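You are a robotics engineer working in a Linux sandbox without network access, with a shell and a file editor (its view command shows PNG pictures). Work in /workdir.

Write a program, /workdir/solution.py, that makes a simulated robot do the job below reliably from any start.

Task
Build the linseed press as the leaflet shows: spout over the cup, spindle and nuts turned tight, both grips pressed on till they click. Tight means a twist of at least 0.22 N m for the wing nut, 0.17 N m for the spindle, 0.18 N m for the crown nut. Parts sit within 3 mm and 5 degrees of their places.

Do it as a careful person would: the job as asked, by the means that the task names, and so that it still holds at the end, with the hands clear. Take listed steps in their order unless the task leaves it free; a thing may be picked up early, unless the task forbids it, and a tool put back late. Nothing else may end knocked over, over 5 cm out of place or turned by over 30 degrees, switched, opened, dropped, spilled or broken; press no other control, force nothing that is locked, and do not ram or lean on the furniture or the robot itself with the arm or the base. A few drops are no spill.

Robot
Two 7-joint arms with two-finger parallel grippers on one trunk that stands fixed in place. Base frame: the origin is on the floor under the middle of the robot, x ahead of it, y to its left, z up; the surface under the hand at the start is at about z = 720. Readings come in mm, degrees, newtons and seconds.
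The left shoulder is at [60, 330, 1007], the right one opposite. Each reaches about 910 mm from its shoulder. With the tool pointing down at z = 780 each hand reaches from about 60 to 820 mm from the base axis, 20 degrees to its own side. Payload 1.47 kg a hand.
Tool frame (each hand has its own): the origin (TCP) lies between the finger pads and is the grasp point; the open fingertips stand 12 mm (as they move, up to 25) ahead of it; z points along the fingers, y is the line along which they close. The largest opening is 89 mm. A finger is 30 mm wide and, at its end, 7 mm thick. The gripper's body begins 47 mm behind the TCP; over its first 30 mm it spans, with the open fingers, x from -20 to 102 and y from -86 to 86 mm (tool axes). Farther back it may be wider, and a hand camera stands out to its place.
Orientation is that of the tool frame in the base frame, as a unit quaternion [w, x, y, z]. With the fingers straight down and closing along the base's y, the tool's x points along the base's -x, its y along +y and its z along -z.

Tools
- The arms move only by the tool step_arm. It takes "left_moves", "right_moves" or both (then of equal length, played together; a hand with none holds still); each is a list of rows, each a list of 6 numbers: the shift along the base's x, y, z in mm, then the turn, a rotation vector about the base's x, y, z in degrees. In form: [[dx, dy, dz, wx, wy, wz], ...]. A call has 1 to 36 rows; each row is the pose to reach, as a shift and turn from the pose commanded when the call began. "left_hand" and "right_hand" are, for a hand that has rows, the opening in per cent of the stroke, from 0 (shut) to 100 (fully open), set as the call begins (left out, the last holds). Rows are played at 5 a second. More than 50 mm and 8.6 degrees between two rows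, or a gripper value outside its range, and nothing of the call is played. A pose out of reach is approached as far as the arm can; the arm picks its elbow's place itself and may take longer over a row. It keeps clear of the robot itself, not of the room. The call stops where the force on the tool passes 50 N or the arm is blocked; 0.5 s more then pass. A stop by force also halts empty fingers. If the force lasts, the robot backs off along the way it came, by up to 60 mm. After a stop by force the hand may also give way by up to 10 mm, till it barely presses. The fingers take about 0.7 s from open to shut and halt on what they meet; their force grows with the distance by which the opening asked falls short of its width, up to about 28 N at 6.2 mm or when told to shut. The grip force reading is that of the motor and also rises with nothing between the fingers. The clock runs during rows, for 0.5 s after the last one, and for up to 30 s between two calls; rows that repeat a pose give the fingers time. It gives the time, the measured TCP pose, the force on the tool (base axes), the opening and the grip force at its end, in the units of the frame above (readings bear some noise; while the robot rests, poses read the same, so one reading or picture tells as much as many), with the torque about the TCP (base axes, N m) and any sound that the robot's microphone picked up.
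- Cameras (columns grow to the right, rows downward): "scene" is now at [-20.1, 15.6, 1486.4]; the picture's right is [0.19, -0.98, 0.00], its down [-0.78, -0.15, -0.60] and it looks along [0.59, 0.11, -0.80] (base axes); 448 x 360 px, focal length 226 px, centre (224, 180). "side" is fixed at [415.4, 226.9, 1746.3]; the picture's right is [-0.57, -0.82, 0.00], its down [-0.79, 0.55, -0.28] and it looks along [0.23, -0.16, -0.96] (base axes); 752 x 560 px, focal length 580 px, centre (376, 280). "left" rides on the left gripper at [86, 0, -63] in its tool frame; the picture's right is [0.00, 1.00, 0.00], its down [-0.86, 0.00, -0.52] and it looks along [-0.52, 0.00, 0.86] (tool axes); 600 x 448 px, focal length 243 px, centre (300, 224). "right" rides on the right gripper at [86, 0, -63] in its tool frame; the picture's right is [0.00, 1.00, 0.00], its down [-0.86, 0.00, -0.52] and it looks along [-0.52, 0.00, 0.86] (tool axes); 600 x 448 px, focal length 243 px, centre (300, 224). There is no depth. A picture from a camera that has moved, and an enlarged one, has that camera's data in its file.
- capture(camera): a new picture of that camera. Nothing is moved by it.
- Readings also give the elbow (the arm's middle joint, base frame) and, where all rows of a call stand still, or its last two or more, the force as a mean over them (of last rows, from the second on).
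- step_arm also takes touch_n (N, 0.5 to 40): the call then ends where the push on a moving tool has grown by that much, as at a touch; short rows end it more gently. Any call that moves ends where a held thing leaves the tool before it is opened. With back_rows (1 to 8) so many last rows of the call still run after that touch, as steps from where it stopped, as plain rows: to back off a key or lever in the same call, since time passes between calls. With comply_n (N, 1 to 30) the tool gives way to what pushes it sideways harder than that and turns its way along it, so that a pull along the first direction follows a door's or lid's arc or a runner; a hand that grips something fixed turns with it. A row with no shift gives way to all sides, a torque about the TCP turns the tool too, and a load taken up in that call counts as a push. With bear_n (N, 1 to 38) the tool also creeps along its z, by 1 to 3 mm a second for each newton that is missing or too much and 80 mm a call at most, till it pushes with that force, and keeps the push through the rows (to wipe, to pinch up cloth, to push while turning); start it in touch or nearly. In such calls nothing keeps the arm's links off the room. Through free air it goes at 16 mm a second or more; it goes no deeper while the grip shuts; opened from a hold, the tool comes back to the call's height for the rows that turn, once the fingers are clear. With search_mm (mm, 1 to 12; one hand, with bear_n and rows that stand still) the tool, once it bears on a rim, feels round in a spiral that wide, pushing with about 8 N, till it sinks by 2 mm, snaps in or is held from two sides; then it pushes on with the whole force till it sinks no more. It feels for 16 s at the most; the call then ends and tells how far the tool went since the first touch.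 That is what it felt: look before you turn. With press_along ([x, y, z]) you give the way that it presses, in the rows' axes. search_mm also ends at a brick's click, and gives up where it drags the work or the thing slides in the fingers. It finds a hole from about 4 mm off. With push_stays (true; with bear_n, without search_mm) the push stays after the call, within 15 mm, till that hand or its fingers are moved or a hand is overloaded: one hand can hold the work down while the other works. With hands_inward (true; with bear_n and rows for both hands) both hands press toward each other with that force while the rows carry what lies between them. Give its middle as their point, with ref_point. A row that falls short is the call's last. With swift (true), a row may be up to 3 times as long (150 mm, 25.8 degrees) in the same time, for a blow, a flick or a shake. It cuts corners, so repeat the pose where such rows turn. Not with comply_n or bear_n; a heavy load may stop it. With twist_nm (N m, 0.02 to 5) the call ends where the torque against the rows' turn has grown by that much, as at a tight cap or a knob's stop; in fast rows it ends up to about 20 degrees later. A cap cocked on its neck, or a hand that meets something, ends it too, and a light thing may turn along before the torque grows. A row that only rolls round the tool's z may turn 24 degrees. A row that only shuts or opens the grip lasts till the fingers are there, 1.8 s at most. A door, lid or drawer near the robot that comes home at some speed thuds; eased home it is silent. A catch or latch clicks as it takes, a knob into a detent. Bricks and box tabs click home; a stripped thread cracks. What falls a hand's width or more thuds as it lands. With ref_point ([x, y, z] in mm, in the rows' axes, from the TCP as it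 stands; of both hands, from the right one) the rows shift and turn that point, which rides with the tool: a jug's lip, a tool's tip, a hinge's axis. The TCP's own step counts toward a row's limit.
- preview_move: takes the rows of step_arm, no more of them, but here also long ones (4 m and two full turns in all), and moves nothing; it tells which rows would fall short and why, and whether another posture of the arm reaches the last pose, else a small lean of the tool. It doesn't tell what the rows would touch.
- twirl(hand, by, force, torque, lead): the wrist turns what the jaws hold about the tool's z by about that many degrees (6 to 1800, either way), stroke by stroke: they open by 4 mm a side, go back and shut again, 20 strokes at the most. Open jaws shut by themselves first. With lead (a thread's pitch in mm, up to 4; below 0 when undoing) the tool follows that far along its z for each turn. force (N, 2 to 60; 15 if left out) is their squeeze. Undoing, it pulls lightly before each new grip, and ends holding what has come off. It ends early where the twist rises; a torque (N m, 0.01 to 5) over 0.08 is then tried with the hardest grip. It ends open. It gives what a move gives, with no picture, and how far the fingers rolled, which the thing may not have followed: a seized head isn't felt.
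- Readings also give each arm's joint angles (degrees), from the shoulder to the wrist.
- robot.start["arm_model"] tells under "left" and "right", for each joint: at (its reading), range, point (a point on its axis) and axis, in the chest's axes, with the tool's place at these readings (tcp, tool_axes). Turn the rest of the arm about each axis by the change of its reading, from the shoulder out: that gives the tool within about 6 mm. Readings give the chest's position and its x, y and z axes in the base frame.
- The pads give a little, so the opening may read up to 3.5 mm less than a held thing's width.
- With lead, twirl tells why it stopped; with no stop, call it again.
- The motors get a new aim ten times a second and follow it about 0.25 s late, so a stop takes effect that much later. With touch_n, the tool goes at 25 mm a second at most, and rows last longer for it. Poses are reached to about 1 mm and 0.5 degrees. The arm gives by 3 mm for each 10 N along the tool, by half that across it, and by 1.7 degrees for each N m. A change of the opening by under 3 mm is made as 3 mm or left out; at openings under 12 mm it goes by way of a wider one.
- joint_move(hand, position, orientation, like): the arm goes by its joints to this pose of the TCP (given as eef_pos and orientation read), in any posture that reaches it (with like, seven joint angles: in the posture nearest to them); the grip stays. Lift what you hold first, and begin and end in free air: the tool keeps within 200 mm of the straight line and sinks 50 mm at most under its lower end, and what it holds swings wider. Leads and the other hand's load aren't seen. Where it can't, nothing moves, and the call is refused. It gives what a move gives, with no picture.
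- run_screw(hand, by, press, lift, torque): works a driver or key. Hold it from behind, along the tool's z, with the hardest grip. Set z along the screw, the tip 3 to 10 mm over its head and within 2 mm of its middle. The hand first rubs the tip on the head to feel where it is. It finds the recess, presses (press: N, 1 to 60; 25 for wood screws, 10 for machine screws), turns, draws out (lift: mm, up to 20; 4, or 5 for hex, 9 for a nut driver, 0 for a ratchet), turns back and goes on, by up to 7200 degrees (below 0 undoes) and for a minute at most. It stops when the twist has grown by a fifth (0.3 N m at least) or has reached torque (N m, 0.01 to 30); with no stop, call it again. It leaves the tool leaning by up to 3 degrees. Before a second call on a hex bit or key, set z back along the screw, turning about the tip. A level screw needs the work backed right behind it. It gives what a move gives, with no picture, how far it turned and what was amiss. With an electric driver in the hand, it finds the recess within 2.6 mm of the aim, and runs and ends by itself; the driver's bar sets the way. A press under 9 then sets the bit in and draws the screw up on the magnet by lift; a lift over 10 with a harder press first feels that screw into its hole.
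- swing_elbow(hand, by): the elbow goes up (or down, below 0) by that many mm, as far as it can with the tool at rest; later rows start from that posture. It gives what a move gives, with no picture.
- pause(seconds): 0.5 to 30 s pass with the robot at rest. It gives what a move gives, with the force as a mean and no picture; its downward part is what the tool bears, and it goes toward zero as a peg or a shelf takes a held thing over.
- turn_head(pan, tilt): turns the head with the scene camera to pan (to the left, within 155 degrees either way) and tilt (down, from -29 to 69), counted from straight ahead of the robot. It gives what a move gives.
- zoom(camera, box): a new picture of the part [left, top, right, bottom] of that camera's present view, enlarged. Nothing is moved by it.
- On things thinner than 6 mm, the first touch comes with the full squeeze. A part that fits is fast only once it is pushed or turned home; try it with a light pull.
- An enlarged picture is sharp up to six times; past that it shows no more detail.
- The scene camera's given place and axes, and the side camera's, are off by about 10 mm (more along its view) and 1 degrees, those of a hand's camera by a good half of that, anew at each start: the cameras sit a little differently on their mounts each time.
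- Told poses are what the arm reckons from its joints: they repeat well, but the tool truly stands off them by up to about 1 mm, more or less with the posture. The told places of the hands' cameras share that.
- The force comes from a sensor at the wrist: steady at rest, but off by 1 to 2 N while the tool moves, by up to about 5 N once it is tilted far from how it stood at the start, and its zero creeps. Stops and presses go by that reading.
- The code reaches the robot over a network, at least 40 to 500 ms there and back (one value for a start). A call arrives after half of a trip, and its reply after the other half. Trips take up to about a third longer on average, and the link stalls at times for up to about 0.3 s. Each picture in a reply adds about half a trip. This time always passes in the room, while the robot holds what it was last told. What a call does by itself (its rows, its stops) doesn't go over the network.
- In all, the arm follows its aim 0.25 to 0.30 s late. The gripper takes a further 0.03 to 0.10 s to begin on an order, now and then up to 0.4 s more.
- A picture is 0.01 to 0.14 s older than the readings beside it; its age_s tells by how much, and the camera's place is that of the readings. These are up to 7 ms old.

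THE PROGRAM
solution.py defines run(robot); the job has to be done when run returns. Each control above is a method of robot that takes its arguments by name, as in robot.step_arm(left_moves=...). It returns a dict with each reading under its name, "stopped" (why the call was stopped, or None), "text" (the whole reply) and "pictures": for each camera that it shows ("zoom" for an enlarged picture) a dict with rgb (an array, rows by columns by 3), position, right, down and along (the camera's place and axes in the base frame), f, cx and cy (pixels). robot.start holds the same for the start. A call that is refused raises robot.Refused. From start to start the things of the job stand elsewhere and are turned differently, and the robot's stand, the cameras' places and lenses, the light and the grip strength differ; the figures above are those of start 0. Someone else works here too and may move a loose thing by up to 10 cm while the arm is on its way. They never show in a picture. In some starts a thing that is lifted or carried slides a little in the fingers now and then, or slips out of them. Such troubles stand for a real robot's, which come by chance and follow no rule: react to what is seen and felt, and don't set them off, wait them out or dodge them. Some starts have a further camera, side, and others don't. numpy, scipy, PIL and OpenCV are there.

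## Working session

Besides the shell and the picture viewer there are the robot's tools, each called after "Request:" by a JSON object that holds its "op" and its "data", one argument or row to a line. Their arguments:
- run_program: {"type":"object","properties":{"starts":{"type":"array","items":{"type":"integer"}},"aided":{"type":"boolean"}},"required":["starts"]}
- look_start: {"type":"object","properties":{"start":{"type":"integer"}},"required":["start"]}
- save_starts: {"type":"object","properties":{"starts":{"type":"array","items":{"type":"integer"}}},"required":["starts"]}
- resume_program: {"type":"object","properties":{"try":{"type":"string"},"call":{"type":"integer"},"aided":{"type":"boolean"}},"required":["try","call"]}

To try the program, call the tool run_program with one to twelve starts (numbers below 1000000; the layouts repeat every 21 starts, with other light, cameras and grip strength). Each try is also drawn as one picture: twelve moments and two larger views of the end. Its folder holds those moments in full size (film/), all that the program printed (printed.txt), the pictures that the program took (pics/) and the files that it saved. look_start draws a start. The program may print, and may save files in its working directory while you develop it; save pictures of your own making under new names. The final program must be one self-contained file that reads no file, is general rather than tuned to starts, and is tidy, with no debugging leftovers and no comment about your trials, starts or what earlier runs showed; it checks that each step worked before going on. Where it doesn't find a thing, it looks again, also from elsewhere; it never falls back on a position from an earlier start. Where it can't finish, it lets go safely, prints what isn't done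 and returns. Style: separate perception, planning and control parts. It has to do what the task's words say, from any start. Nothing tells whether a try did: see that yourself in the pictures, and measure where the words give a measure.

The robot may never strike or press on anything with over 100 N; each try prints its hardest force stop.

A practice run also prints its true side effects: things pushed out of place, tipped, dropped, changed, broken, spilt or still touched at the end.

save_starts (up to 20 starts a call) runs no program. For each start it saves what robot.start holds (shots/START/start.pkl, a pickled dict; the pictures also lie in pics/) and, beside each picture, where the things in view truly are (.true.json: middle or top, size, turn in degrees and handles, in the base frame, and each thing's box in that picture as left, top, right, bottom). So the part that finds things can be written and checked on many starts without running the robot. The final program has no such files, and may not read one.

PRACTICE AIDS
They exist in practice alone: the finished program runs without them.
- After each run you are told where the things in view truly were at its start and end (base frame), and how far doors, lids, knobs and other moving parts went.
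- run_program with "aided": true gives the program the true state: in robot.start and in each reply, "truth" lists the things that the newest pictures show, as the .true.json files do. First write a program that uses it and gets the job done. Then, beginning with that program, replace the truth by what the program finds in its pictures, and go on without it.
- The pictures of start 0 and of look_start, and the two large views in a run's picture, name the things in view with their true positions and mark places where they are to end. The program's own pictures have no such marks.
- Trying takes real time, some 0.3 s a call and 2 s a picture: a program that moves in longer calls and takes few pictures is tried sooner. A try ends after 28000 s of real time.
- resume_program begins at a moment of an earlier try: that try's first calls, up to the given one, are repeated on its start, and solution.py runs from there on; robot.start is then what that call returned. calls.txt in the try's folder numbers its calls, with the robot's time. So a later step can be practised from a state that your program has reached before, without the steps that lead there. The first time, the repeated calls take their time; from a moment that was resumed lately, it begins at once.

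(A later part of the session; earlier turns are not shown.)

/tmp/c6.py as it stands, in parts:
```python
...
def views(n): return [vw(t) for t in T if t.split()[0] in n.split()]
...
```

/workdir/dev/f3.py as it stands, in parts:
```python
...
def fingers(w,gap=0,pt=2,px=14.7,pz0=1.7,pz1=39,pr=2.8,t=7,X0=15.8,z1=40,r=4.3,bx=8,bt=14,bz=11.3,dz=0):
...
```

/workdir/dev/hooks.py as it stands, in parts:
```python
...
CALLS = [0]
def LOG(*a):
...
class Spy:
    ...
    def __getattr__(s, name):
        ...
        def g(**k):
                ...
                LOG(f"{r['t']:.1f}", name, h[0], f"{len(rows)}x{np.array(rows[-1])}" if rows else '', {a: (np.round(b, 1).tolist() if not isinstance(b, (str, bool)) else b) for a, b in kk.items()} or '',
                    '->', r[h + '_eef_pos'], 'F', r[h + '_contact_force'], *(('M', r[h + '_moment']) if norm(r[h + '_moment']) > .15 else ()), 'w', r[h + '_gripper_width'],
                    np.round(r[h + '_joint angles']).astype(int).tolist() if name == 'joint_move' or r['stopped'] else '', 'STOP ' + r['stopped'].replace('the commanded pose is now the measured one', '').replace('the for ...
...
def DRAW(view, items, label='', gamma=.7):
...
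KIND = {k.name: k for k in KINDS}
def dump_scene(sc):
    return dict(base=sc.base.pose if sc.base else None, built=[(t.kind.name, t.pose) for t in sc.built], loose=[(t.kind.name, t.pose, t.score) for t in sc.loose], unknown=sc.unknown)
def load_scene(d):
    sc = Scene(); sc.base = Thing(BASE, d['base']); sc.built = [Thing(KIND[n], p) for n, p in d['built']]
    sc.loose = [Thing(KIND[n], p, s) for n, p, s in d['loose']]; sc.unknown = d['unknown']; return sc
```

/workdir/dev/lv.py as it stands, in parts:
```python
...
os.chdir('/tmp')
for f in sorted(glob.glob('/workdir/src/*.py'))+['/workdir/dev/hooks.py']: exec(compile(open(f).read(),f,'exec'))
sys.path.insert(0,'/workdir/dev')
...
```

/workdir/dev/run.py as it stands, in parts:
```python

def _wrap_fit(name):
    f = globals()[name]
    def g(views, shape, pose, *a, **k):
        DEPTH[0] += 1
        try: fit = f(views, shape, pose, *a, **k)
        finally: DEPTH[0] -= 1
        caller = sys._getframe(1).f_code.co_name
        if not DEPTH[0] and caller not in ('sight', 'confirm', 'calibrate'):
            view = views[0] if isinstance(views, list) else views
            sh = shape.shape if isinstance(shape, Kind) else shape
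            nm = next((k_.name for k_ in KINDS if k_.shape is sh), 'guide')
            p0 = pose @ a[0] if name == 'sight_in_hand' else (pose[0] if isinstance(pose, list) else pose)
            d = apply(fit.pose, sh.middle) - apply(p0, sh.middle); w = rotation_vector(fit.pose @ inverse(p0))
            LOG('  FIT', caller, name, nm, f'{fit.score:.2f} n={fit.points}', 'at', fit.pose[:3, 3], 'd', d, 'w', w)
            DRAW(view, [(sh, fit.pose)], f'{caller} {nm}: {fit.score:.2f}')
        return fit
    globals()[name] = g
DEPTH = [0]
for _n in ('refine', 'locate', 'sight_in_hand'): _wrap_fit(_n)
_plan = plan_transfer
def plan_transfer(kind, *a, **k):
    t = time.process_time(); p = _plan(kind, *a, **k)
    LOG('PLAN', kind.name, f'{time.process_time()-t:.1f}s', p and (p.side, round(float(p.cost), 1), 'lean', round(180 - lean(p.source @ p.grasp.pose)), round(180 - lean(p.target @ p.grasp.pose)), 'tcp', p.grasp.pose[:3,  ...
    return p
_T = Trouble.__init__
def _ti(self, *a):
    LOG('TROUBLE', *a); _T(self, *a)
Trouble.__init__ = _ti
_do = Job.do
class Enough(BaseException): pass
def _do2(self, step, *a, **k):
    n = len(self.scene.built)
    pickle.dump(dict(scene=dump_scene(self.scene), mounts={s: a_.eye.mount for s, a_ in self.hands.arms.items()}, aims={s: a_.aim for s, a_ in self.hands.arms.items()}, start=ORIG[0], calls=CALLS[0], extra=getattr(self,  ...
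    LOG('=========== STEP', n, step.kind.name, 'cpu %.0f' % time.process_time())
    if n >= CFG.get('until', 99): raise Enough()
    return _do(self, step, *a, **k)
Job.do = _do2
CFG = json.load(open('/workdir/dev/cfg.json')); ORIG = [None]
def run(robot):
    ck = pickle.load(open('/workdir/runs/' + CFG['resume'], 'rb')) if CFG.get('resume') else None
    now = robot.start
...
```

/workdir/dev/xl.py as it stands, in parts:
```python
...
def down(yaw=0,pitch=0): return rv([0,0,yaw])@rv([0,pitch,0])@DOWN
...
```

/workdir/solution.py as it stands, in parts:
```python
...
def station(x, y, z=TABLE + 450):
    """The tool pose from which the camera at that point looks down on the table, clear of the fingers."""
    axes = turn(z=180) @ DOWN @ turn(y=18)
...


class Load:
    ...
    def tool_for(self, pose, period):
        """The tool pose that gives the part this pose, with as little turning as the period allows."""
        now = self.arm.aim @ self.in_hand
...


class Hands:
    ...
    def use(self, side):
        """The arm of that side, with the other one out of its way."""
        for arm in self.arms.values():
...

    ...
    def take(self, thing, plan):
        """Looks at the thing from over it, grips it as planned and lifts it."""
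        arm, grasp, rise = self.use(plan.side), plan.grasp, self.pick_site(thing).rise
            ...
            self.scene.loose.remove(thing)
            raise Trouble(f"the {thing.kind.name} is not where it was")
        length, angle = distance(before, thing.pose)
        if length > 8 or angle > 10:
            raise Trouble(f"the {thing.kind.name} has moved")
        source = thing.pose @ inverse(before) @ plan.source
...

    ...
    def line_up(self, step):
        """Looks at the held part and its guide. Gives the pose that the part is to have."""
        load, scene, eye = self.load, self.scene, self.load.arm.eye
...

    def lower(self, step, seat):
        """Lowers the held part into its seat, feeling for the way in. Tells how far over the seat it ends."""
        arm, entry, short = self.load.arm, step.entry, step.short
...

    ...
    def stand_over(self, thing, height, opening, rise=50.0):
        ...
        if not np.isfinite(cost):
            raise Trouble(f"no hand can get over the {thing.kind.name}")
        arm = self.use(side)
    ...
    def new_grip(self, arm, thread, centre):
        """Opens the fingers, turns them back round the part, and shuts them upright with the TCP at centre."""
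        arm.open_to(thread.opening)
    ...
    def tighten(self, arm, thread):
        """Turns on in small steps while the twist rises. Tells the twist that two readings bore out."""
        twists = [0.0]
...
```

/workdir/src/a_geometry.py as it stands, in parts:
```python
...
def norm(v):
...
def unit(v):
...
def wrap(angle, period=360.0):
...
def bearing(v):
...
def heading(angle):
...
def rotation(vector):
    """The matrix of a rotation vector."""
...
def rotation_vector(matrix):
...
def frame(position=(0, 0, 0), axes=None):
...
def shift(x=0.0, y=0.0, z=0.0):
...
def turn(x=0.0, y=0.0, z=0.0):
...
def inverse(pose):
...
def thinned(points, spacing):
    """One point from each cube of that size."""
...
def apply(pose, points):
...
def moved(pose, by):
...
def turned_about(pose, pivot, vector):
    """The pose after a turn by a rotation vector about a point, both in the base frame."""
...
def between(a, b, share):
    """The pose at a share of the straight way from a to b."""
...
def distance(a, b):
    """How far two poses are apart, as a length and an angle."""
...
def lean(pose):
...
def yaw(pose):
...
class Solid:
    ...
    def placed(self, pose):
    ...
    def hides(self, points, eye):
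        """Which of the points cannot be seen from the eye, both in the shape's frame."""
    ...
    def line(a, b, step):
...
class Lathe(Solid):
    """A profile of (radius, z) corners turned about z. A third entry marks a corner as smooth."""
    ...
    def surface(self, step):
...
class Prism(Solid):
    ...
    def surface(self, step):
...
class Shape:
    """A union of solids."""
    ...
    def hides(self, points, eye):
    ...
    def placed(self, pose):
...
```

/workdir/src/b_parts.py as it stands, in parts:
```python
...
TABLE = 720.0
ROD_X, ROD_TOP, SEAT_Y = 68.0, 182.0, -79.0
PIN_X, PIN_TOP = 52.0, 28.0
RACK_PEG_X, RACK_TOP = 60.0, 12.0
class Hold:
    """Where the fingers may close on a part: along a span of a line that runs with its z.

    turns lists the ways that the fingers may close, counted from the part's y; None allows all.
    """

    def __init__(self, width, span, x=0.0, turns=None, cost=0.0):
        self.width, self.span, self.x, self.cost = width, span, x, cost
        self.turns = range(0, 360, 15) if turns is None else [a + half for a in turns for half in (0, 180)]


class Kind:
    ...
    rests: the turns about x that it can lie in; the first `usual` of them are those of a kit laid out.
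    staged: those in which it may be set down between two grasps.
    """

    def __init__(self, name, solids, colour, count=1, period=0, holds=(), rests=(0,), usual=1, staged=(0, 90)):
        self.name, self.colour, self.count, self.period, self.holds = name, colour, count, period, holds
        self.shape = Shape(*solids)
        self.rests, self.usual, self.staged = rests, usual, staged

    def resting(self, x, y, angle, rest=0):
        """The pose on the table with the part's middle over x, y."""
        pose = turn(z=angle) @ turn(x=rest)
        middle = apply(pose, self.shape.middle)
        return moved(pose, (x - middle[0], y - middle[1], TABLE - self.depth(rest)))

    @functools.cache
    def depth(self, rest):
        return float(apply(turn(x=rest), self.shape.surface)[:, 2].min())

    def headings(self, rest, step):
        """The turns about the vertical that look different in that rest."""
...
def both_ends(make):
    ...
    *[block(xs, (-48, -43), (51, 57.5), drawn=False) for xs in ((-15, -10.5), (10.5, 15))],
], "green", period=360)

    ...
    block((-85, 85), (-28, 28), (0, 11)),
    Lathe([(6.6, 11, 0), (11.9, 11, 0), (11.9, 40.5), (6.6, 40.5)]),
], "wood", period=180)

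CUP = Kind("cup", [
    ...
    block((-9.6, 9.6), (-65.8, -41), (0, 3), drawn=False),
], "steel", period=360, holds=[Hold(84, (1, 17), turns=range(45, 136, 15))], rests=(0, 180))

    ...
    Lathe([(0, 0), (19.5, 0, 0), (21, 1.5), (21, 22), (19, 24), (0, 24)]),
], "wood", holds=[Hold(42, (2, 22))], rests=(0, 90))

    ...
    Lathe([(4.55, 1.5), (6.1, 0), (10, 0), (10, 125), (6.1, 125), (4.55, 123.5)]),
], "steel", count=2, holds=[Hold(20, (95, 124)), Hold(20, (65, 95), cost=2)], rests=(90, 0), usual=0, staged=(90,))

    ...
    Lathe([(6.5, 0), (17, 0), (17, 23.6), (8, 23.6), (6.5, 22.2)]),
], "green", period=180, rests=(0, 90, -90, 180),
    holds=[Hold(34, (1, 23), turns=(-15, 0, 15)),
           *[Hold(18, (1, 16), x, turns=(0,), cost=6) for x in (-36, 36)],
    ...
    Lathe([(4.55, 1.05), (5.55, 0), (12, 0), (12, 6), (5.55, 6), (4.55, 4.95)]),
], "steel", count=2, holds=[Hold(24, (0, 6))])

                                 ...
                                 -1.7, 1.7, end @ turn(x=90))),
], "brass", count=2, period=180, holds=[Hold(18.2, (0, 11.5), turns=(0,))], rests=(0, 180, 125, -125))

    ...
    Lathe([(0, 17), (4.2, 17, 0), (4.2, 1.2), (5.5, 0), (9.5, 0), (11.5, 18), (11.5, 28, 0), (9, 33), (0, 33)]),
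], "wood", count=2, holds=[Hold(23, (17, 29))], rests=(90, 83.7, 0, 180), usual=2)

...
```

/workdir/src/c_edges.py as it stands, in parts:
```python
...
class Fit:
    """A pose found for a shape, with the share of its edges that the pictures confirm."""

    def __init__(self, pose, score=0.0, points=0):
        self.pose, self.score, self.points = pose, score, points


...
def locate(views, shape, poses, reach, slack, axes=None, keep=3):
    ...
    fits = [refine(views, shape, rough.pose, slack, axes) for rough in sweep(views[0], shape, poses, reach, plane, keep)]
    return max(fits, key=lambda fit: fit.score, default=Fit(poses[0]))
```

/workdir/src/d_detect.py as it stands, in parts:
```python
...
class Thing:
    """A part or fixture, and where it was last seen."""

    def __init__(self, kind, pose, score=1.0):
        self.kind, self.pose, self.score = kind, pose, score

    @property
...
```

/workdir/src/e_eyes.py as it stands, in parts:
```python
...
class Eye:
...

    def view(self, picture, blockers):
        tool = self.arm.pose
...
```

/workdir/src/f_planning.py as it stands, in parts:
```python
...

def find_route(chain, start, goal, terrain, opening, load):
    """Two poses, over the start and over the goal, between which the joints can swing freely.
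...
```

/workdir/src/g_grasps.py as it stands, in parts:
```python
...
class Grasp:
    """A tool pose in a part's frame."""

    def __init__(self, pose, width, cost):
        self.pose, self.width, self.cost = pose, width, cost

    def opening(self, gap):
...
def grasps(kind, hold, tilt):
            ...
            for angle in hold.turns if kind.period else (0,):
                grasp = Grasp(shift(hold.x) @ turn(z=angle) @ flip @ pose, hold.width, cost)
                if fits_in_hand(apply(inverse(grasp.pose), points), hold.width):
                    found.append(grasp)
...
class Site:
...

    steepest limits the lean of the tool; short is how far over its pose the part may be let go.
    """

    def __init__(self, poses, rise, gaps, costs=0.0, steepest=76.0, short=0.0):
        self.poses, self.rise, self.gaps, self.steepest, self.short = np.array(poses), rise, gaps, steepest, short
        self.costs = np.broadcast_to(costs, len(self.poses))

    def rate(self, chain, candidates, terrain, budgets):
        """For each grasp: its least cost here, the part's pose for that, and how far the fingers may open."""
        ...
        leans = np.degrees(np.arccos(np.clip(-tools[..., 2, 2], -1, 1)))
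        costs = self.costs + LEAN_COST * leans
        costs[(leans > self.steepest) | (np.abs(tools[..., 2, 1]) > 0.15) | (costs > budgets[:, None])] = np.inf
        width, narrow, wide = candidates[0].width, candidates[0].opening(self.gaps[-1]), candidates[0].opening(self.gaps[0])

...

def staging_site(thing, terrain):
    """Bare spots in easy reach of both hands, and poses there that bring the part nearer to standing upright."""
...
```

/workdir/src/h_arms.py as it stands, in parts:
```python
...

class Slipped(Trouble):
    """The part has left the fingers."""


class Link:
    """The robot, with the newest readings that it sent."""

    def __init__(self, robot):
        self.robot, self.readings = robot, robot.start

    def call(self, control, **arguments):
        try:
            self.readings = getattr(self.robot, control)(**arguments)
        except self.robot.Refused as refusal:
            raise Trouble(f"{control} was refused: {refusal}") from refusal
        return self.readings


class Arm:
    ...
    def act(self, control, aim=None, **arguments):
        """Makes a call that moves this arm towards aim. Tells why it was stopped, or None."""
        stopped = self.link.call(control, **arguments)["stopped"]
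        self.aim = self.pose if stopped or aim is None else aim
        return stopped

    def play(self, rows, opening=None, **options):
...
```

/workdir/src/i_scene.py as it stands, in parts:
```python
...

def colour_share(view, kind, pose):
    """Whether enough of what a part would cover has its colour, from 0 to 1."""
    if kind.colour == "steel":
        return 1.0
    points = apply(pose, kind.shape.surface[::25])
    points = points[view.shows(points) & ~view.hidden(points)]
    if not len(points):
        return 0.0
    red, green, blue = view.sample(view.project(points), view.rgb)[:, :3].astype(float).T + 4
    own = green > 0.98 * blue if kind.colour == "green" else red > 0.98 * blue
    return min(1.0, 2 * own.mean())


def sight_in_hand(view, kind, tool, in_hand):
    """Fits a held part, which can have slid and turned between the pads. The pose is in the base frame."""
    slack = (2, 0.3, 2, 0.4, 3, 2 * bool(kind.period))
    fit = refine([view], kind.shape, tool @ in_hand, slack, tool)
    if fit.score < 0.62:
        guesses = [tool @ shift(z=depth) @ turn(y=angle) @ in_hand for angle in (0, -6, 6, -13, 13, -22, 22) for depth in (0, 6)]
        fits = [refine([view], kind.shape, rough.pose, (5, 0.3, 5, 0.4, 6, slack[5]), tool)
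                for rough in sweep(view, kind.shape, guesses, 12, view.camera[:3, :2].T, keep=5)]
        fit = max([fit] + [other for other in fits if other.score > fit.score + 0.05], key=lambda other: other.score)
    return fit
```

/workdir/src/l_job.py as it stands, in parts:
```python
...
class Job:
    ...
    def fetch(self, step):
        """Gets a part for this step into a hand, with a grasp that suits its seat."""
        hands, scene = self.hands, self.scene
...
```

```bash
cd /workdir; cp -r src /tmp/src_025; python3 - <<'E'
import re
def sub(path, old, new, count=1):
    s=open(path).read()
    assert old in s, (path, old[:60])
    open(path,'w').write(s.replace(old,new,count))
p='src/b_parts.py'
sub(p,'''    turns lists the ways that the fingers may close, counted from the part's y; None allows all.
    """

    def __init__(self, width, span, x=0.0, turns=None, cost=0.0):
        self.width, self.span, self.x, self.cost = width, span, x, cost
''','''    turns lists the ways that the fingers may close, counted from the part's y; None allows all.
    With wall, they close on a wall that far from the line.
    """

    def __init__(self, width, span, x=0.0, turns=None, cost=0.0, wall=0.0):
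        self.width, self.span, self.x, self.cost, self.wall = width, span, x, cost, wall
''')
sub(p,'''    staged: those in which it may be set down between two grasps.
    """

    def __init__(self, name, solids, colour, count=1, period=0, holds=(), rests=(0,), usual=1, staged=(0, 90)):
        self.name, self.colour, self.count, self.period, self.holds = name, colour, count, period, holds
        self.shape = Shape(*solids)
        self.rests, self.usual, self.staged = rests, usual, staged

    def resting(self, x, y, angle, rest=0):
        """The pose on the table with the part's middle over x, y."""
        pose = turn(z=angle) @ turn(x=rest)
        middle = apply(pose, self.shape.middle)
        return moved(pose, (x - middle[0], y - middle[1], TABLE - self.depth(rest)))

    @functools.cache
    def depth(self, rest):
        return float(apply(turn(x=rest), self.shape.surface)[:, 2].min())
''','''    staged: those in which it may be set down between two grasps; from a small one it tips upright.
    two_ended: it is the same upside down. give: how far a soft part may be squeezed.
    """

    def __init__(self, name, solids, colour, count=1, period=0, holds=(), rests=(0,), usual=1, staged=(0, 25, 90),
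                 two_ended=False, give=None):
        self.name, self.colour, self.count, self.period, self.holds = name, colour, count, period, holds
        self.shape = Shape(*solids)
        self.rests, self.usual, self.staged, self.two_ended, self.give = rests, usual, staged, two_ended, give

    def resting(self, x, y, angle, rest=0, spin=0):
        """The pose on the table with the part's middle over x, y."""
        pose = turn(z=angle) @ turn(x=rest) @ turn(z=spin)
        middle = apply(pose, self.shape.middle)
        return moved(pose, (x - middle[0], y - middle[1], TABLE - self.depth(rest, spin)))

    @functools.cache
    def depth(self, rest, spin):
        return float(apply(turn(x=rest) @ turn(z=spin), self.shape.surface)[:, 2].min())
''')
sub(p,'''], "green", period=360)''','''], "green", period=360, holds=[Hold(7.8, (20, 60), x) for x in (-ROD_X, ROD_X)])''')
sub(p,'''    Lathe([(6.6, 11, 0), (11.9, 11, 0), (11.9, 40.5), (6.6, 40.5)]),
''','''    Lathe([(6.6, 11, 0), (11.9, 11, 0), (11.9, 40.5), (6.6, 40.5)]),
    *both_ends(lambda end: Lathe([(0, 11), (4, 11), (4, 52), (0, 52)], end @ shift(RACK_PEG_X), drawn=False)),
''')
sub(p,'''], "steel", period=360, holds=[Hold(84, (1, 17), turns=range(45, 136, 15))], rests=(0, 180))''',
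'''], "steel", period=360, rests=(0, 180),
    holds=[Hold(84, (1, 17), turns=range(45, 136, 15)), Hold(7.4, (5, 17), cost=8, wall=38.3)])''')
sub(p,'''holds=[Hold(42, (2, 22))], rests=(0, 90))''','''holds=[Hold(42, (2, 22))], rests=(0, 90), two_ended=True, give=1.5)''')
sub(p,'''], "steel", count=2, holds=[Hold(20, (95, 124)), Hold(20, (65, 95), cost=2)], rests=(90, 0), usual=0, staged=(90,))''',
'''], "steel", count=2, holds=[Hold(20, (95, 124)), Hold(20, (60, 90), cost=2)], rests=(90, 0), usual=0, staged=(90,),
    two_ended=True)''')
sub(p,'''], "green", period=180, rests=(0, 90, -90, 180),
    holds=[Hold(34''','''], "green", period=180, rests=(0, 90, 180), staged=(0,),
    holds=[Hold(34''')
sub(p,'''holds=[Hold(24, (0, 6))])''','''holds=[Hold(24, (0, 6))], two_ended=True)''')
sub(p,'''], "brass", count=2, period=180, holds=[Hold(18.2, (0, 11.5), turns=(0,))], rests=(0, 180, 125, -125))''',
'''], "brass", count=2, period=180, rests=(0, 180, 125), staged=(0, 25, 125),
    holds=[Hold(18.2, (0, 11.5), turns=(0,)), Hold(18.2, (0, 11.5), turns=(-20, 20), cost=5),
           Hold(39.4, (12, 19), turns=(90,), cost=8)])''')
sub(p,'''], "green", period=180, rests=(0, 90, -90, 180),
    holds=[Hold(22.8''','''], "green", period=180, rests=(0, 90, 180), staged=(0, 20, 90),
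    holds=[Hold(22.8''')
sub(p,'''rests=(90, 83.7, 0, 180), usual=2)''','''rests=(90, 83.7, 0, 180), usual=2, staged=(0, 90))''')

p='src/c_edges.py'
sub(p,'''    """A pose found for a shape, with the share of its edges that the pictures confirm."""

    def __init__(self, pose, score=0.0, points=0):
        self.pose, self.score, self.points = pose, score, points
''','''    """A pose found for a shape, with the share of its edge points that the pictures confirm."""

    CHANCE = 0.35  # about the share that a wrong pose can reach

    def __init__(self, pose, score=0.0, points=0):
        self.pose, self.score, self.points = pose, score, points

    @property
    def evidence(self):
        return (self.score - self.CHANCE) * self.points

    @property
    def sure(self):
        return self.score > 0.5 and self.evidence > 20
''')
sub(p,'''    return max(fits, key=lambda fit: fit.score, default=Fit(poses[0]))
''','''    return max(fits, key=lambda fit: fit.score, default=Fit(poses[0]))


def follow(view, shape, pose, reach, slack, turns=(0,)):
    """Fits a shape that should have this pose, and searches round it where that does not fit well."""
    fit = refine([view], shape, pose, slack)
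    if fit.score < 0.82:
        poses = [turned_about(pose, apply(pose, shape.middle), angle * Z) for angle in turns]
        other = locate([view], shape, poses, reach, slack)
        if other.score > fit.score + 0.03 and other.evidence > fit.evidence:
            return other
    return fit


def refine_in_all(views, shape, pose, slack):
    """Fits a pose to views from several sides, which may disagree by a trifle. slack is along the shape's axes."""
    pose = refine(views, shape, pose, slack, pose, (9.0, 6.0, 4.0, 3.0)).pose
    fits = [refine([view], shape, pose, (0.6, 0.6, 0.3, 0, 0, 0)) for view in views]
    points = sum(fit.points for fit in fits)
    return Fit(pose, sum(fit.score * fit.points for fit in fits) / max(points, 1), points)
''')

p='src/d_detect.py'
sub(p,'''    """A part or fixture, and where it was last seen."""

    def __init__(self, kind, pose, score=1.0):
        self.kind, self.pose, self.score = kind, pose, score
''','''    """A part or fixture, and where it was last seen. It is vague until it is clear which way up it lies."""

    def __init__(self, kind, pose, score=1.0):
        self.kind, self.pose, self.score, self.vague = kind, pose, score, False
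''')
s=open(p).read()
s+='''

def colour_share(view, kind, pose):
    """Whether enough of what a part would cover has its colour, from 0 to 1."""
    if kind.colour == "steel":
        return 1.0
    points = apply(pose, kind.shape.surface[::25])
    points = points[view.shows(points) & ~view.hidden(points)]
    if not len(points):
        return 0.0
    red, green, blue = view.sample(view.project(points), view.rgb)[:, :3].astype(float).T + 4
    own = green > 0.98 * blue if kind.colour == "green" else red > 0.98 * blue
    return min(1.0, 2 * own.mean())


def strays(view, kind, things):
    """Patches of a part's colour that none of the things accounts for: how unlike the part each is, and where."""
    bare = copy.copy(view)
    bare.blockers = view.blockers[:1]
    own = np.array([LIKENESS.get((kind.colour, name), kind.colour == name) > 0.8 for name in COLOURS])[colours(bare)]
    covered = np.zeros(own.shape, bool)
    for thing in things:
        mask = silhouette(view, thing.kind.shape, thing.pose, 3)
        covered |= mask
        if thing.kind.colour == kind.colour or (thing.kind.colour, kind.colour) == ("brass", "steel"):
            own &= ~mask
        elif thing.kind is BASE and kind.colour == "steel":
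            own &= ~silhouette(view, Shape(*BASE.shape.solids[1:3]), thing.pose, 3)
    size = int(2.5 / view.pixel_size(view.on_level(view.size / 2, TABLE))) | 1
    disc = cv2.getStructuringElement(cv2.MORPH_ELLIPSE, (size, size))
    own = cv2.morphologyEx(cv2.morphologyEx(own.astype(np.uint8), cv2.MORPH_CLOSE, disc), cv2.MORPH_OPEN, disc)
    count, patches, facts, centres = cv2.connectedComponentsWithStats(own)
    usual = np.count_nonzero(stencil(kind, kind.rests[0], 0)[0]) * PLAN_CELL ** 2
    found = []
    for k in range(1, count):
        ratio = facts[k, cv2.CC_STAT_AREA] * view.pixel_size(view.on_level(centres[k], TABLE)) ** 2 / usual
        if 0.15 < ratio < 5:
            ray = np.array([view.on_level(centres[k], z) for z in np.arange(TABLE, TABLE + 260, 3)])
            found.append((abs(np.log(ratio)) + 0.6 * covered[patches == k].mean(), ray[np.argmin(view.hidden(ray))]))
    return found


def identify(views, kind, spot, guesses=()):
    """How a part lies on the surface at a spot, from close views of several sides.

    The guesses and the rests that it has on a flat top are tried first, then all ways of leaning.
    """
    levels = {0.0, max(round(spot[2] - TABLE), 0)} if spot[2] < TABLE + 25 else {spot[2] - TABLE}
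    slack = (5, 5, 5, 7, 7, 7 * bool(kind.period))

    def best(attitudes, step, keep):
        rough = []
        for (rest, spin), level in itertools.product(attitudes, levels):
            poses = [moved(kind.resting(*spot[:2], angle, rest, spin), level * Z) for angle in kind.headings(rest, step)]
            rough += sweep(views[0], kind.shape, poses, 20 + 0.3 * kind.shape.radius, keep=2)
        rough.sort(key=lambda fit: -fit.score * fit.points ** 0.2)
        return [refine_in_all(views, kind.shape, fit.pose, slack) for fit in rough[:keep]]

    def evidence(fit):
        return fit.evidence * min(colour_share(view, kind, fit.pose) for view in views)

    fits = [refine_in_all(views, kind.shape, pose, np.multiply(slack, 0.4)) for pose in guesses]
    fits += best([(rest, 0) for rest in kind.rests], 6 if kind.shape.radius > 45 else 12, 16)
    if max(fits, key=evidence, default=Fit(None)).score < 0.7:
        leans = range(12, 91 if kind.two_ended else 180, 13)
        fits += best(itertools.product(leans, range(0, kind.period or 1, 30)), 15, 12)
    fit = max(fits, key=evidence, default=Fit(None))
    return fit if fit.sure and evidence(fit) > 0.6 * fit.evidence else None


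def sight_in_hand(view, kind, tool, in_hand):
    """Fits a held part, which can have slid and turned between the pads. The pose is in the base frame."""
    slack = (2, 0.3, 2, 0.4, 3, 2 * bool(kind.period))
    fit = refine([view], kind.shape, tool @ in_hand, slack, tool)
    if fit.score < 0.7:
        guesses = [tool @ shift(z=depth) @ turn(y=angle) @ in_hand for angle in (0, -6, 6, -13, 13, -22, 22) for depth in (0, 6)]
        fits = [refine([view], kind.shape, rough.pose, (5, 0.3, 5, 0.4, 6, slack[5]), tool)
                for rough in sweep(view, kind.shape, guesses, 12, view.camera[:3, :2].T, keep=5)]
        fits = [other for other in fits if other.score > fit.score + 0.08
                and abs((inverse(tool) @ other.pose - in_hand)[1, 3]) < 2]
        fit = max([fit, *fits], key=lambda other: other.score)
    return fit
'''
open(p,'w').write(s)

p='src/f_planning.py'
s=open(p).read()
i=s.index('def find_route')
s=s[:i]+'''class Router:
    """Finds free ways for a hand. load holds points on what it carries, in the tool frame."""

    def __init__(self, chain, terrain, opening, load):
        self.chain, self.terrain = chain, terrain
        self.points = thinned(np.vstack([*hand_clouds(round(opening)), load]), 12).astype(np.float32)

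    def roomy(self, poses, angles):
        return (self.terrain.clear(poses, self.points, TRAVEL_MARGIN)
                & self.chain.links_clear(angles, self.terrain, TRAVEL_MARGIN / 2))

    def rate(self, poses):
        """The cost of each pose as a place to stop at; infinite where it is out of reach or near anything."""
        angles, costs = self.chain.solve(poses)
        within = np.isfinite(costs)
        if within.any():
            costs[within] += np.where(self.roomy(poses[within], angles[within]), 0, np.inf)
        return costs

    def over(self, end, level):
        """A roomy pose at that level from which the way to the end is straight and free, with its joint angles."""
        inward = -heading(bearing(end[:3, 3] - self.chain.shoulder))
        poses = np.array([moved(end, max(level - end[2, 3], 0) * Z + back * inward) for back in (0, 25, 50, 80, 120, 170, 230)])
        angles, costs = self.chain.solve(poses)
        if abs(angles[0, 6]) > self.chain.ROLL_LIMIT:
            costs[0] = 0
        for k in np.flatnonzero(np.isfinite(costs) & self.roomy(poses, angles)):
            way = np.array([between(end, poses[k], share) for share in np.linspace(0.1, 1, 10)])
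            if k == 0 or self.terrain.clear(way, self.points, BODY_MARGINS[0]).all():
                return poses[k], angles[k]
        return None

    def route(self, start, goal, ceiling=TABLE + 490):
        """The lowest two poses, over the start and over the goal, between which the joints can swing freely."""
        for level in np.arange(min(start[2, 3], goal[2, 3]), ceiling, 30):
            ends = self.over(start, level), self.over(goal, level)
            if all(ends):
                angles = np.linspace(ends[0][1], ends[1][1], int(np.abs(ends[1][1] - ends[0][1]).max() / 1.5) + 10)
                if self.roomy(self.chain.forward(angles)[0], angles).all():
                    return ends
        return None

    def foot(self, start, goal):
        """A low stop beside the goal, so that a load goes most of the way close over the table. None if there is none."""
        level = TABLE + 50 - apply(frame(axes=goal), self.points)[:, 2].min()
        spots = np.array([goal[:3, 3] + reach * heading(angle) for reach in range(70, 260, 20) for angle in range(0, 360, 20)])
        poses = np.array([frame((*spot[:2], level), goal) for spot in spots])
        lengths = [np.linalg.norm(spots[:, :2] - end[:2, 3], axis=1) for end in (start, goal)]
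        costs = lengths[0] + 3 * lengths[1] + 20 * self.rate(poses)
        for k in np.argsort(costs)[:12:2]:
            if costs[k] < 3 * norm((goal - start)[:2, 3]) and self.route(start, poses[k], max(level, start[2, 3]) + 35):
                return poses[k]
        return None


LINE_OF_SIGHT = turn(y=-18)[:3, 2]  # in the tool frame: where the camera sees well past the fingers


def viewpoints(spot, ranges):
    """Tool poses from which the camera looks at a spot from these distances, and the way that each looks."""
    axes = np.array([turn(z=angle) @ turn(x=aside) @ DOWN @ turn(y=pitch) for angle in range(0, 360, 30)
                     for aside in (0, -25, 25) for pitch in (-20, 0, 18, 40)] * len(ranges))
    ways = axes[:, :3, :3] @ LINE_OF_SIGHT
    axes[:, :3, 3] = spot - ways * np.repeat(ranges, len(axes) // len(ranges))[:, None] - axes[:, :3, :3] @ CAMERA_MOUNT[:3, 3]
    return axes, ways
'''
open(p,'w').write(s)

p='src/g_grasps.py'
sub(p,'''                grasp = Grasp(shift(hold.x) @ turn(z=angle) @ flip @ pose, hold.width, cost)
''','''                place = shift(hold.x) @ turn(z=angle) @ shift(y=hold.wall) @ flip
                grasp = Grasp(place @ pose, hold.width, cost, kind.shape.middle - apply(place, line[on_pad].mean(0)))
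''')
sub(p,'''    """A tool pose in a part's frame."""

    def __init__(self, pose, width, cost):
        self.pose, self.width, self.cost = pose, width, cost
''','''    """A tool pose in a part's frame. overhang leads from where the pads press to the part's middle."""

    def __init__(self, pose, width, cost=0.0, overhang=np.zeros(3)):
        self.pose, self.width, self.cost, self.overhang = pose, width, cost, overhang
''')
sub(p,'''    steepest limits the lean of the tool; short is how far over its pose the part may be let go.
    """

    def __init__(self, poses, rise, gaps, costs=0.0, steepest=76.0, short=0.0):
        self.poses, self.rise, self.gaps, self.steepest, self.short = np.array(poses), rise, gaps, steepest, short
''','''    steepest limits the lean of the tool; short is how far over its pose the part may be let go.
    """

    SLANT = 0.55  # the sine of the most that the closing line may be off level

    def __init__(self, poses, rise, gaps, costs=0.0, steepest=76.0, short=0.0):
        self.poses, self.rise, self.gaps, self.steepest, self.short = np.array(poses), rise, gaps, steepest, short
''')
sub(p,'''        costs = self.costs + LEAN_COST * leans
        costs[(leans > self.steepest) | (np.abs(tools[..., 2, 1]) > 0.15) | (costs > budgets[:, None])] = np.inf
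''','''        slants = np.abs(tools[..., 2, 1])
        overhangs = np.einsum("pab,gb->gpa", self.poses[:, :2, :3], np.array([grasp.overhang for grasp in candidates]))
        costs = self.costs + LEAN_COST * leans + 25 * slants + 0.07 * np.linalg.norm(overhangs, axis=2)
        costs[(leans > self.steepest) | (slants > self.SLANT) | (costs > budgets[:, None])] = np.inf
''')
s=open(p).read()
i=s.index('def staging_site')
s=s[:i]+'''def picking_site(thing, terrain):
    """Where a part lies, and how far it has to rise to come clear of a peg or rod that it may be on."""
    kind, points = thing.kind, thing.points[::10]
    poses = alike(kind.period, thing.pose)
    if kind.two_ended and lean(thing.pose) > 30:
        poses += alike(kind.period, thing.pose @ shift(z=kind.shape.high[2]) @ turn(x=180))
    return Site(poses, max(55.0, 20 - terrain.room(points, 1.5).min()), PICK_GAPS)


def staging_site(thing, terrain):
    """Bare spots in easy reach of both hands, and poses there that bring the part nearer to standing upright."""
    kind = thing.kind
    bare = cv2.distanceTransform((terrain.coarse < TABLE + 1).astype(np.uint8), cv2.DIST_L2, 5) * COARSE
    spots = np.mgrid[340:640:15, -300:301:15].reshape(2, -1).T.astype(float)
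    room = bare[terrain.cells(spots, COARSE)] - kind.shape.radius
    away = np.linalg.norm(spots - thing.middle[:2], axis=1)
    costs = (0.08 * np.maximum(70 - room, 0) + 0.012 * np.linalg.norm((spots - (480, 0)) * (1, 0.7), axis=1)
             + 0.004 * away + np.where((room < 12) | (away < 60), np.inf, 0))
    rests = [rest for rest in kind.staged if rest < lean(thing.pose) + 20] or kind.staged
    poses, pose_costs = [], []
    for _ in range(4):
        best = costs.argmin()
        for rest in rests:
            for angle in range(0, 360 if rest else kind.period or 1, 30):
                pose = kind.resting(*spots[best], angle, rest)
                variants = alike(kind.period, pose)
                poses += variants
                pose_costs += [costs[best] + 0.15 * rest + 3 * pose[0, 2] * (rest > 45)] * len(variants)
        costs[np.linalg.norm(spots - spots[best], axis=1) < 90] = np.inf
    return Site(poses, 30, RELEASE_GAPS, np.array(pose_costs))


def straddle(thing, terrain, chains):
    """For a long part that lies askew to every hand that reaches it: a hand and a pose in which shutting turns it."""
    along = thing.pose[:3, 0 if thing.kind.period else 2]
    options = []
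    for skew, tilt, end in itertools.product(range(-55, 56, 5), (20, 30, 40, 50, 55, 60), (0, 180)):
        axes = turn(z=bearing(along) + skew + end) @ turn(y=tilt) @ DOWN
        corner = apply(axes, (-11.6, 0, fingertip(20) - 4.2))
        options.append((0.2 * abs(skew), moved(axes, (*thing.middle[:2], TABLE + 7) - corner)))
    costs, poses = map(np.array, zip(*options))
    costs = costs + np.where(hand_clear(poses, (STROKE,), terrain), 0, np.inf)
    rated = {side: costs + chain.solve(poses)[1] + chain.solve(shift(z=40) @ poses)[1] for side, chain in chains.items()}
    side = min(rated, key=lambda side: rated[side].min())
    return (side, poses[rated[side].argmin()]) if np.isfinite(rated[side].min()) else None


def fingertips_at(point, opening, angles, leans=(0,)):
    """Tool poses that bring the lowest part of the fingertips to a point."""
    poses = []
    for tilt, angle in itertools.product(leans, angles):
        axes = turn(z=angle) @ turn(y=tilt) @ DOWN
        poses.append(moved(axes, point + 4.2 * Z - apply(axes, (-11.6 * np.sign(tilt), 0, fingertip(opening) - 4.2))))
    return np.array(poses)
'''
open(p,'w').write(s)

p='src/h_arms.py'
sub(p,'''class Slipped(Trouble):
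    """The part has left the fingers."""


''','')
sub(p,'''        stopped = self.link.call(control, **arguments)["stopped"]
        self.aim = self.pose if stopped or aim is None else aim
        return stopped
''','''        reply = self.link.call(control, **arguments)
        fell_short = aim is not None and "out of reach" in reply["text"]
        self.aim = self.pose if reply["stopped"] or fell_short or aim is None else aim
        if fell_short and max(distance(self.pose, aim)) > 4:
            return reply["stopped"] or "the arm does not reach that far"
        return reply["stopped"]
''')
sub(p,'''    def call(self, control, **arguments):
        try:
            self.readings = getattr(self.robot, control)(**arguments)
        except self.robot.Refused as refusal:
            raise Trouble(f"{control} was refused: {refusal}") from refusal
        return self.readings
''','''    def call(self, control, **arguments):
        try:
            self.readings = getattr(self.robot, control)(**arguments)
        except self.robot.Refused as refusal:
            raise Trouble(f"{control} was refused: {refusal}") from refusal
        self.clicks += bool(re.search("heard:.*click", self.readings["text"]))
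        return self.readings
''')
sub(p,'''    """The robot, with the newest readings that it sent."""

    def __init__(self, robot):
        self.robot, self.readings = robot, robot.start
''','''    """The robot, with the newest readings that it sent and the number of clicks that it has heard."""

    def __init__(self, robot):
        self.robot, self.readings, self.clicks = robot, robot.start, 0
''')
E
python3 - <<'E'
exec(open('/workdir/src/a_geometry.py').read()); exec(open('/workdir/src/b_parts.py').read())
DOWN=turn(y=180)
for t in (30,-30):
    ax=turn(y=t)@DOWN
    print(t, 'tool z',ax[:3,2].round(2),'tool x',ax[:3,0].round(2), apply(ax,(-11.6,0,0)).round(1))
E
```

```text
30 tool z [-0.5   0.   -0.87] tool x [-0.87  0.    0.5 ] [10.   0.  -5.8]
-30 tool z [ 0.5   0.   -0.87] tool x [-0.87  0.   -0.5 ] [10.   0.   5.8]
```

```bash
cd /workdir; python3 - <<'E'
def sub(path, old, new, count=1):
    s=open(path).read()
    assert old in s, (path, old[:60])
    open(path,'w').write(s.replace(old,new,count))
sub('src/d_detect.py','''    """A part or fixture, and where it was last seen. It is vague until it is clear which way up it lies."""

    def __init__(self, kind, pose, score=1.0):
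        self.kind, self.pose, self.score, self.vague = kind, pose, score, False
''','''    """A part or fixture, and where it was last seen. A studied one has been seen closely from two sides."""

    def __init__(self, kind, pose, score=1.0, studied=False):
        self.kind, self.pose, self.score, self.studied = kind, pose, score, studied
''')
sub('src/g_grasps.py','20 - terrain.room(points, 1.5).min()','30 - terrain.room(points, 1.5).min()')
sub('src/e_eyes.py','''    def view(self, picture, blockers):''','''    def share_in_view(self, points):
        self.lens.camera = self.arm.pose @ self.mount
        return self.lens.shows(points).mean()

    def view(self, picture, blockers):''')
E
cat > src/i_scene.py <<'E'


# =============================================================================
# Perception: what is known of the table, kept up to date
# =============================================================================

BENCH_LOW, BENCH_HIGH = np.array([200.0, -620.0]), np.array([1020.0, 620.0])


class Scene:
    """The base with the parts built onto it, the things that lie about, and the unknown rest.

    lost lists the kind and the last known place of each part that has to be sought.
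    """

    def __init__(self):
        self.base = None
        self.built = []
        self.loose = []
        self.lost = []
        self.unknown = np.full(np.round((MAP_HIGH - MAP_LOW) / COARSE).astype(int), TABLE, np.float32)

    @property
    def things(self):
        return [self.base] * bool(self.base) + self.built + self.loose

    def terrain(self, without=None):
        return Terrain(self.unknown, [thing.points for thing in self.things if thing is not without])

    def blockers(self, *without):
        return [(thing.kind.shape, thing.pose) for thing in self.things if thing not in without]

    def missing(self):
        """How many things of each kind are not accounted for."""
        counts = {kind: kind.count - sum(thing.kind is kind for thing in self.things) for kind in KINDS}
        return {kind: count for kind, count in counts.items() if count > 0}

    def add(self, thing):
        """Notes a loose thing, in the place of the unknown lump that it may have been."""
        self.loose.append(thing)
        points = thing.points
        ground = np.zeros(self.unknown.shape, np.uint8)
        ground[Terrain.cells(points, COARSE)] = 1
        self.unknown[(cv2.dilate(ground, np.ones((7, 7))) > 0) & (self.unknown < points[:, 2].max() + 40)] = TABLE

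    def lose(self, thing):
        for things in (self.loose, self.built):
            if thing in things:
                things.remove(thing)
        self.lost.append((thing.kind, thing.middle))

    def move_base(self, pose):
        change = pose @ inverse(self.base.pose)
        for thing in (self.base, *self.built):
            thing.pose = change @ thing.pose

    def score_in(self, views, thing):
        """How well the best of the views bears a thing out, or None if none of them has it in sight."""
        scores = []
        for view in views:
            if view.shows(apply(thing.pose, thing.kind.shape.corners)).all():
                piece = view.around(thing.points[::20], 25)
                piece.blockers = view.blockers[:1] + self.blockers(thing)
                if piece.hidden(thing.points[::40]).mean() < 0.4:
                    scores.append(refine([piece], thing.kind.shape, thing.pose, (2, 2, 1, 0, 0, 0)).score)
        return max(scores, default=None)

    def take_stock(self, views, except_for=None):
        """Forgets the things that are gone from their places, and adds the missing ones that the views show."""
        self.loose = [thing for thing in self.loose if (self.score_in(views, thing) or 1) > 0.42]
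        wanted = {kind: count for kind, count in self.missing().items() if kind is not except_for}
        candidates = []
        for view in views:
            view.blockers[1:] = self.blockers()
            candidates += sight(view, colours(view), list(wanted), BENCH_LOW, BENCH_HIGH)
        for thing in choose(candidates, wanted, self.things):
            if thing.kind is BASE:
                self.base = thing
            else:
                self.add(thing)
            if thing.kind is RACK:
                pillars = [Thing(PILLAR, thing.pose @ shift(x, 0, RACK_TOP)) for x in (-RACK_PEG_X, RACK_PEG_X)]
                pillars.sort(key=lambda pillar: -(self.score_in(views, pillar) or 0))
                self.loose += pillars[:self.missing().get(PILLAR, 0)]

    def hints(self, views, kind, near):
        """The spots at which the views show something like a part of this kind, likeliest first."""
        found = []
        for view in views:
            view.blockers[1:] = self.blockers()
            found += [(4 * (0.75 - thing.score), np.append(thing.middle[:2], TABLE))
                      for thing in sight(view, colours(view), [kind], BENCH_LOW, BENCH_HIGH, tumbled=True) if thing.score > 0.4]
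            found += [(cost + 2 * (self.unknown[Terrain.cells(spot, COARSE)] > TABLE), spot)
                      for cost, spot in strays(view, kind, self.things) if np.all(np.clip(spot[:2], BENCH_LOW, BENCH_HIGH) == spot[:2])]
        spots = []
        for _, spot in sorted(found, key=lambda entry: entry[0] + norm((entry[1] - near)[:2]) / 250):
            if all(norm(spot - other) > 20 for other in spots):
                spots.append(spot)
        return spots

    def look_at(self, eye, thing):
        """A close look for a loose thing about where it was. Tells whether it is there."""
        kind, tipped = thing.kind, 10 < lean(thing.pose) < 170
        view = eye.close_up(thing.points[::20], 16, self.blockers(thing))
        turns = (0, -10, 10) if kind.period or tipped else (0,)
        fit = follow(view, kind.shape, thing.pose, 12, on_table_slack(kind, thing.pose), turns)
        if tipped or kind is PILLAR:
            fit = refine([view], kind.shape, fit.pose, (2, 2, 1.5, 4, 4, 4 * bool(kind.period)), fit.pose)
        afloat = apply(fit.pose, kind.shape.surface)[:, 2].min() - TABLE
        there = fit.score * colour_share(view, kind, fit.pose) ** 0.5 > (0.42 if thing.studied or kind.give else 0.56)
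        if there:
            thing.pose = moved(fit.pose, -afloat * Z) if abs(afloat) < 4 else fit.pose
        return there

    def look_at_press(self, eye, blockers):
        """Follows the base if it is in sight and has shifted a little. False if it is not where it was."""
        points = self.base.points[::200]
        if eye.share_in_view(points) < 0.6:
            return True
        view = eye.close_up(points, 15, self.blockers(self.base) + blockers)
        level = frame((*self.base.pose[:2, 3], TABLE + 0.5), self.base.pose)
        fit = refine([view], BASE.shape, level, (3, 3, 0.7, 0, 0, 1.5))
        if fit.score < 0.6:
            fit = follow(view, BASE.shape, level, 20, (3, 3, 0.7, 0, 0, 2), range(-9, 10, 3))
        if fit.points > 150 and fit.sure:
            self.move_base(fit.pose)
        return fit.points <= 150 or fit.sure
E
cat > src/j_steps.py <<'E'


# =============================================================================
# Planning: the leaflet
# =============================================================================

HOVER = 20.0  # mm between a part and its guide while the hand looks at both
ROD = Shape(Lathe([(0, 120), (3.9, 120, 0), (3.9, 180), (3, ROD_TOP), (0, ROD_TOP)]))
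RODS = Shape(*[solid for x in (-ROD_X, ROD_X) for solid in ROD.placed(shift(x))])
DRIVE = Shape(Lathe([(0, 78), (2.9, 78), (2.9, 91.5), (0, 91.5)], drawn=False), SPINDLE_WITH_DRIVE.solids[1])

# travel: from where the thread first bears to the seat. enough: the twist that the task asks for.
# aim: the twist to go for. stroke and opening: how the fingers get round the part for a new grip.
Thread = collections.namedtuple("Thread", "pitch travel enough aim stroke opening")
WING_NUT_THREAD = Thread(1.25, 7.8, 0.22, 0.5, 180, 50)
SPINDLE_THREAD = Thread(1.75, 10, 0.17, 0.33, 280, 40)
CROWN_THREAD = Thread(1.0, 6.3, 0.18, 0.33, 280, 40)


class Step:
    """One part to fit.

    guide is the shape that leads it in; that stands at place in the frame of the part of step `on`,
    or of the base. seat is the part's pose in the guide's frame; the two first meet `entry` over it.
    The hand brings the part down to `short` over its seat; from there it drops, or is screwed or pressed.
    turned is a shape that shows how the guide has been left turned by the screwing before.
    """

    def __init__(self, kind, guide, seat, entry, on=None, place=np.eye(4), short=0.0, thread=None, snaps=False, turned=None):
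        self.kind, self.guide, self.seat, self.entry, self.on, self.place = kind, guide, seat, entry, on, place
        self.short, self.thread, self.snaps, self.turned = thread.travel if thread else short, thread, snaps, turned
        self.drops = bool(short) and not snaps
        self.period = 0 if thread else kind.period

    def carrier(self, scene):
        return scene.base if self.on is None else scene.built[self.on]

    def guide_pose(self, scene):
        return self.carrier(scene).pose @ self.place

    def seat_pose(self, scene):
        return self.guide_pose(scene) @ self.seat

    def site(self, scene):
        return Site(alike(self.period, self.seat_pose(scene)), self.entry + HOVER - self.short, RELEASE_GAPS,
                    steepest=61.0, short=self.short)

    def height_of(self, pose, scene):
        """How far over its seat a part with this pose is on its guide, or None if it is not on it."""
        seat, middle = self.seat_pose(scene), self.kind.shape.middle
        offset = apply(pose, middle) - apply(frame(seat[:3, 3], pose if self.kind.period else seat), middle)
        tilt = min(lean(pose), 180 - lean(pose)) if self.kind.two_ended else lean(pose)
        askew = self.period and abs(wrap(yaw(pose) - yaw(seat), self.period)) > 5
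        return None if norm(offset[:2]) > 3.5 or tilt > 7 or askew else offset[2]


ROD_PLACES = [shift(x) for x in (-ROD_X, ROD_X)]
STEPS = [
    Step(CUP, BASE.shape, shift(0, SEAT_Y, 13.7), 5),
    Step(PAN, BASE.shape, shift(z=51.7), 6, short=2),
    Step(PLATE, PAN.shape, shift(z=3), 14, on=1, short=3),
    Step(RING, PLATE.shape, shift(), 14, on=2, short=4.5),
    Step(PUCK, RING.shape, shift(z=12), 10, on=3),
    Step(RING, RING.shape, shift(z=17.9), 18, on=3),
    Step(RING, RING.shape, shift(z=17.9), 4, on=5),
    Step(PISTON, RING.shape, shift(z=0.2), 22, on=6),
    *[Step(PILLAR, ROD, shift(z=13.7), ROD_TOP - 13.7, place=place) for place in ROD_PLACES],
    Step(CROSSHEAD, RODS, shift(z=138.7), ROD_TOP - 138.7),
    *[Step(WASHER, ROD, shift(z=156.3), ROD_TOP - 156.3, place=place) for place in ROD_PLACES],
    *[Step(WING_NUT, ROD, shift(z=162.6), ROD_TOP - 162.6, place=place, thread=WING_NUT_THREAD) for place in ROD_PLACES],
    Step(SPINDLE, CROSSHEAD.shape, shift(z=-10.5), 34, on=10, thread=SPINDLE_THREAD),
    Step(BAR, SPINDLE_WITH_DRIVE, shift(z=67.2), 24.3, on=15, turned=DRIVE),
    Step(CROWN, SPINDLE_WITH_DRIVE, shift(z=79.1), 12.4, on=15, thread=CROWN_THREAD),
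    Step(GRIP, BAR.shape, shift(-PIN_X, 0, 11), PIN_TOP - 11, on=16, short=6, snaps=True, turned=BAR.shape),
    Step(GRIP, BAR.shape, shift(PIN_X, 0, 11), PIN_TOP - 11, on=16, short=6, snaps=True),
]
E
cat > src/k_hands.py <<'E'


# =============================================================================
# Control: looking, taking, carrying and setting down
# =============================================================================

def station(x, y, z=TABLE + 450):
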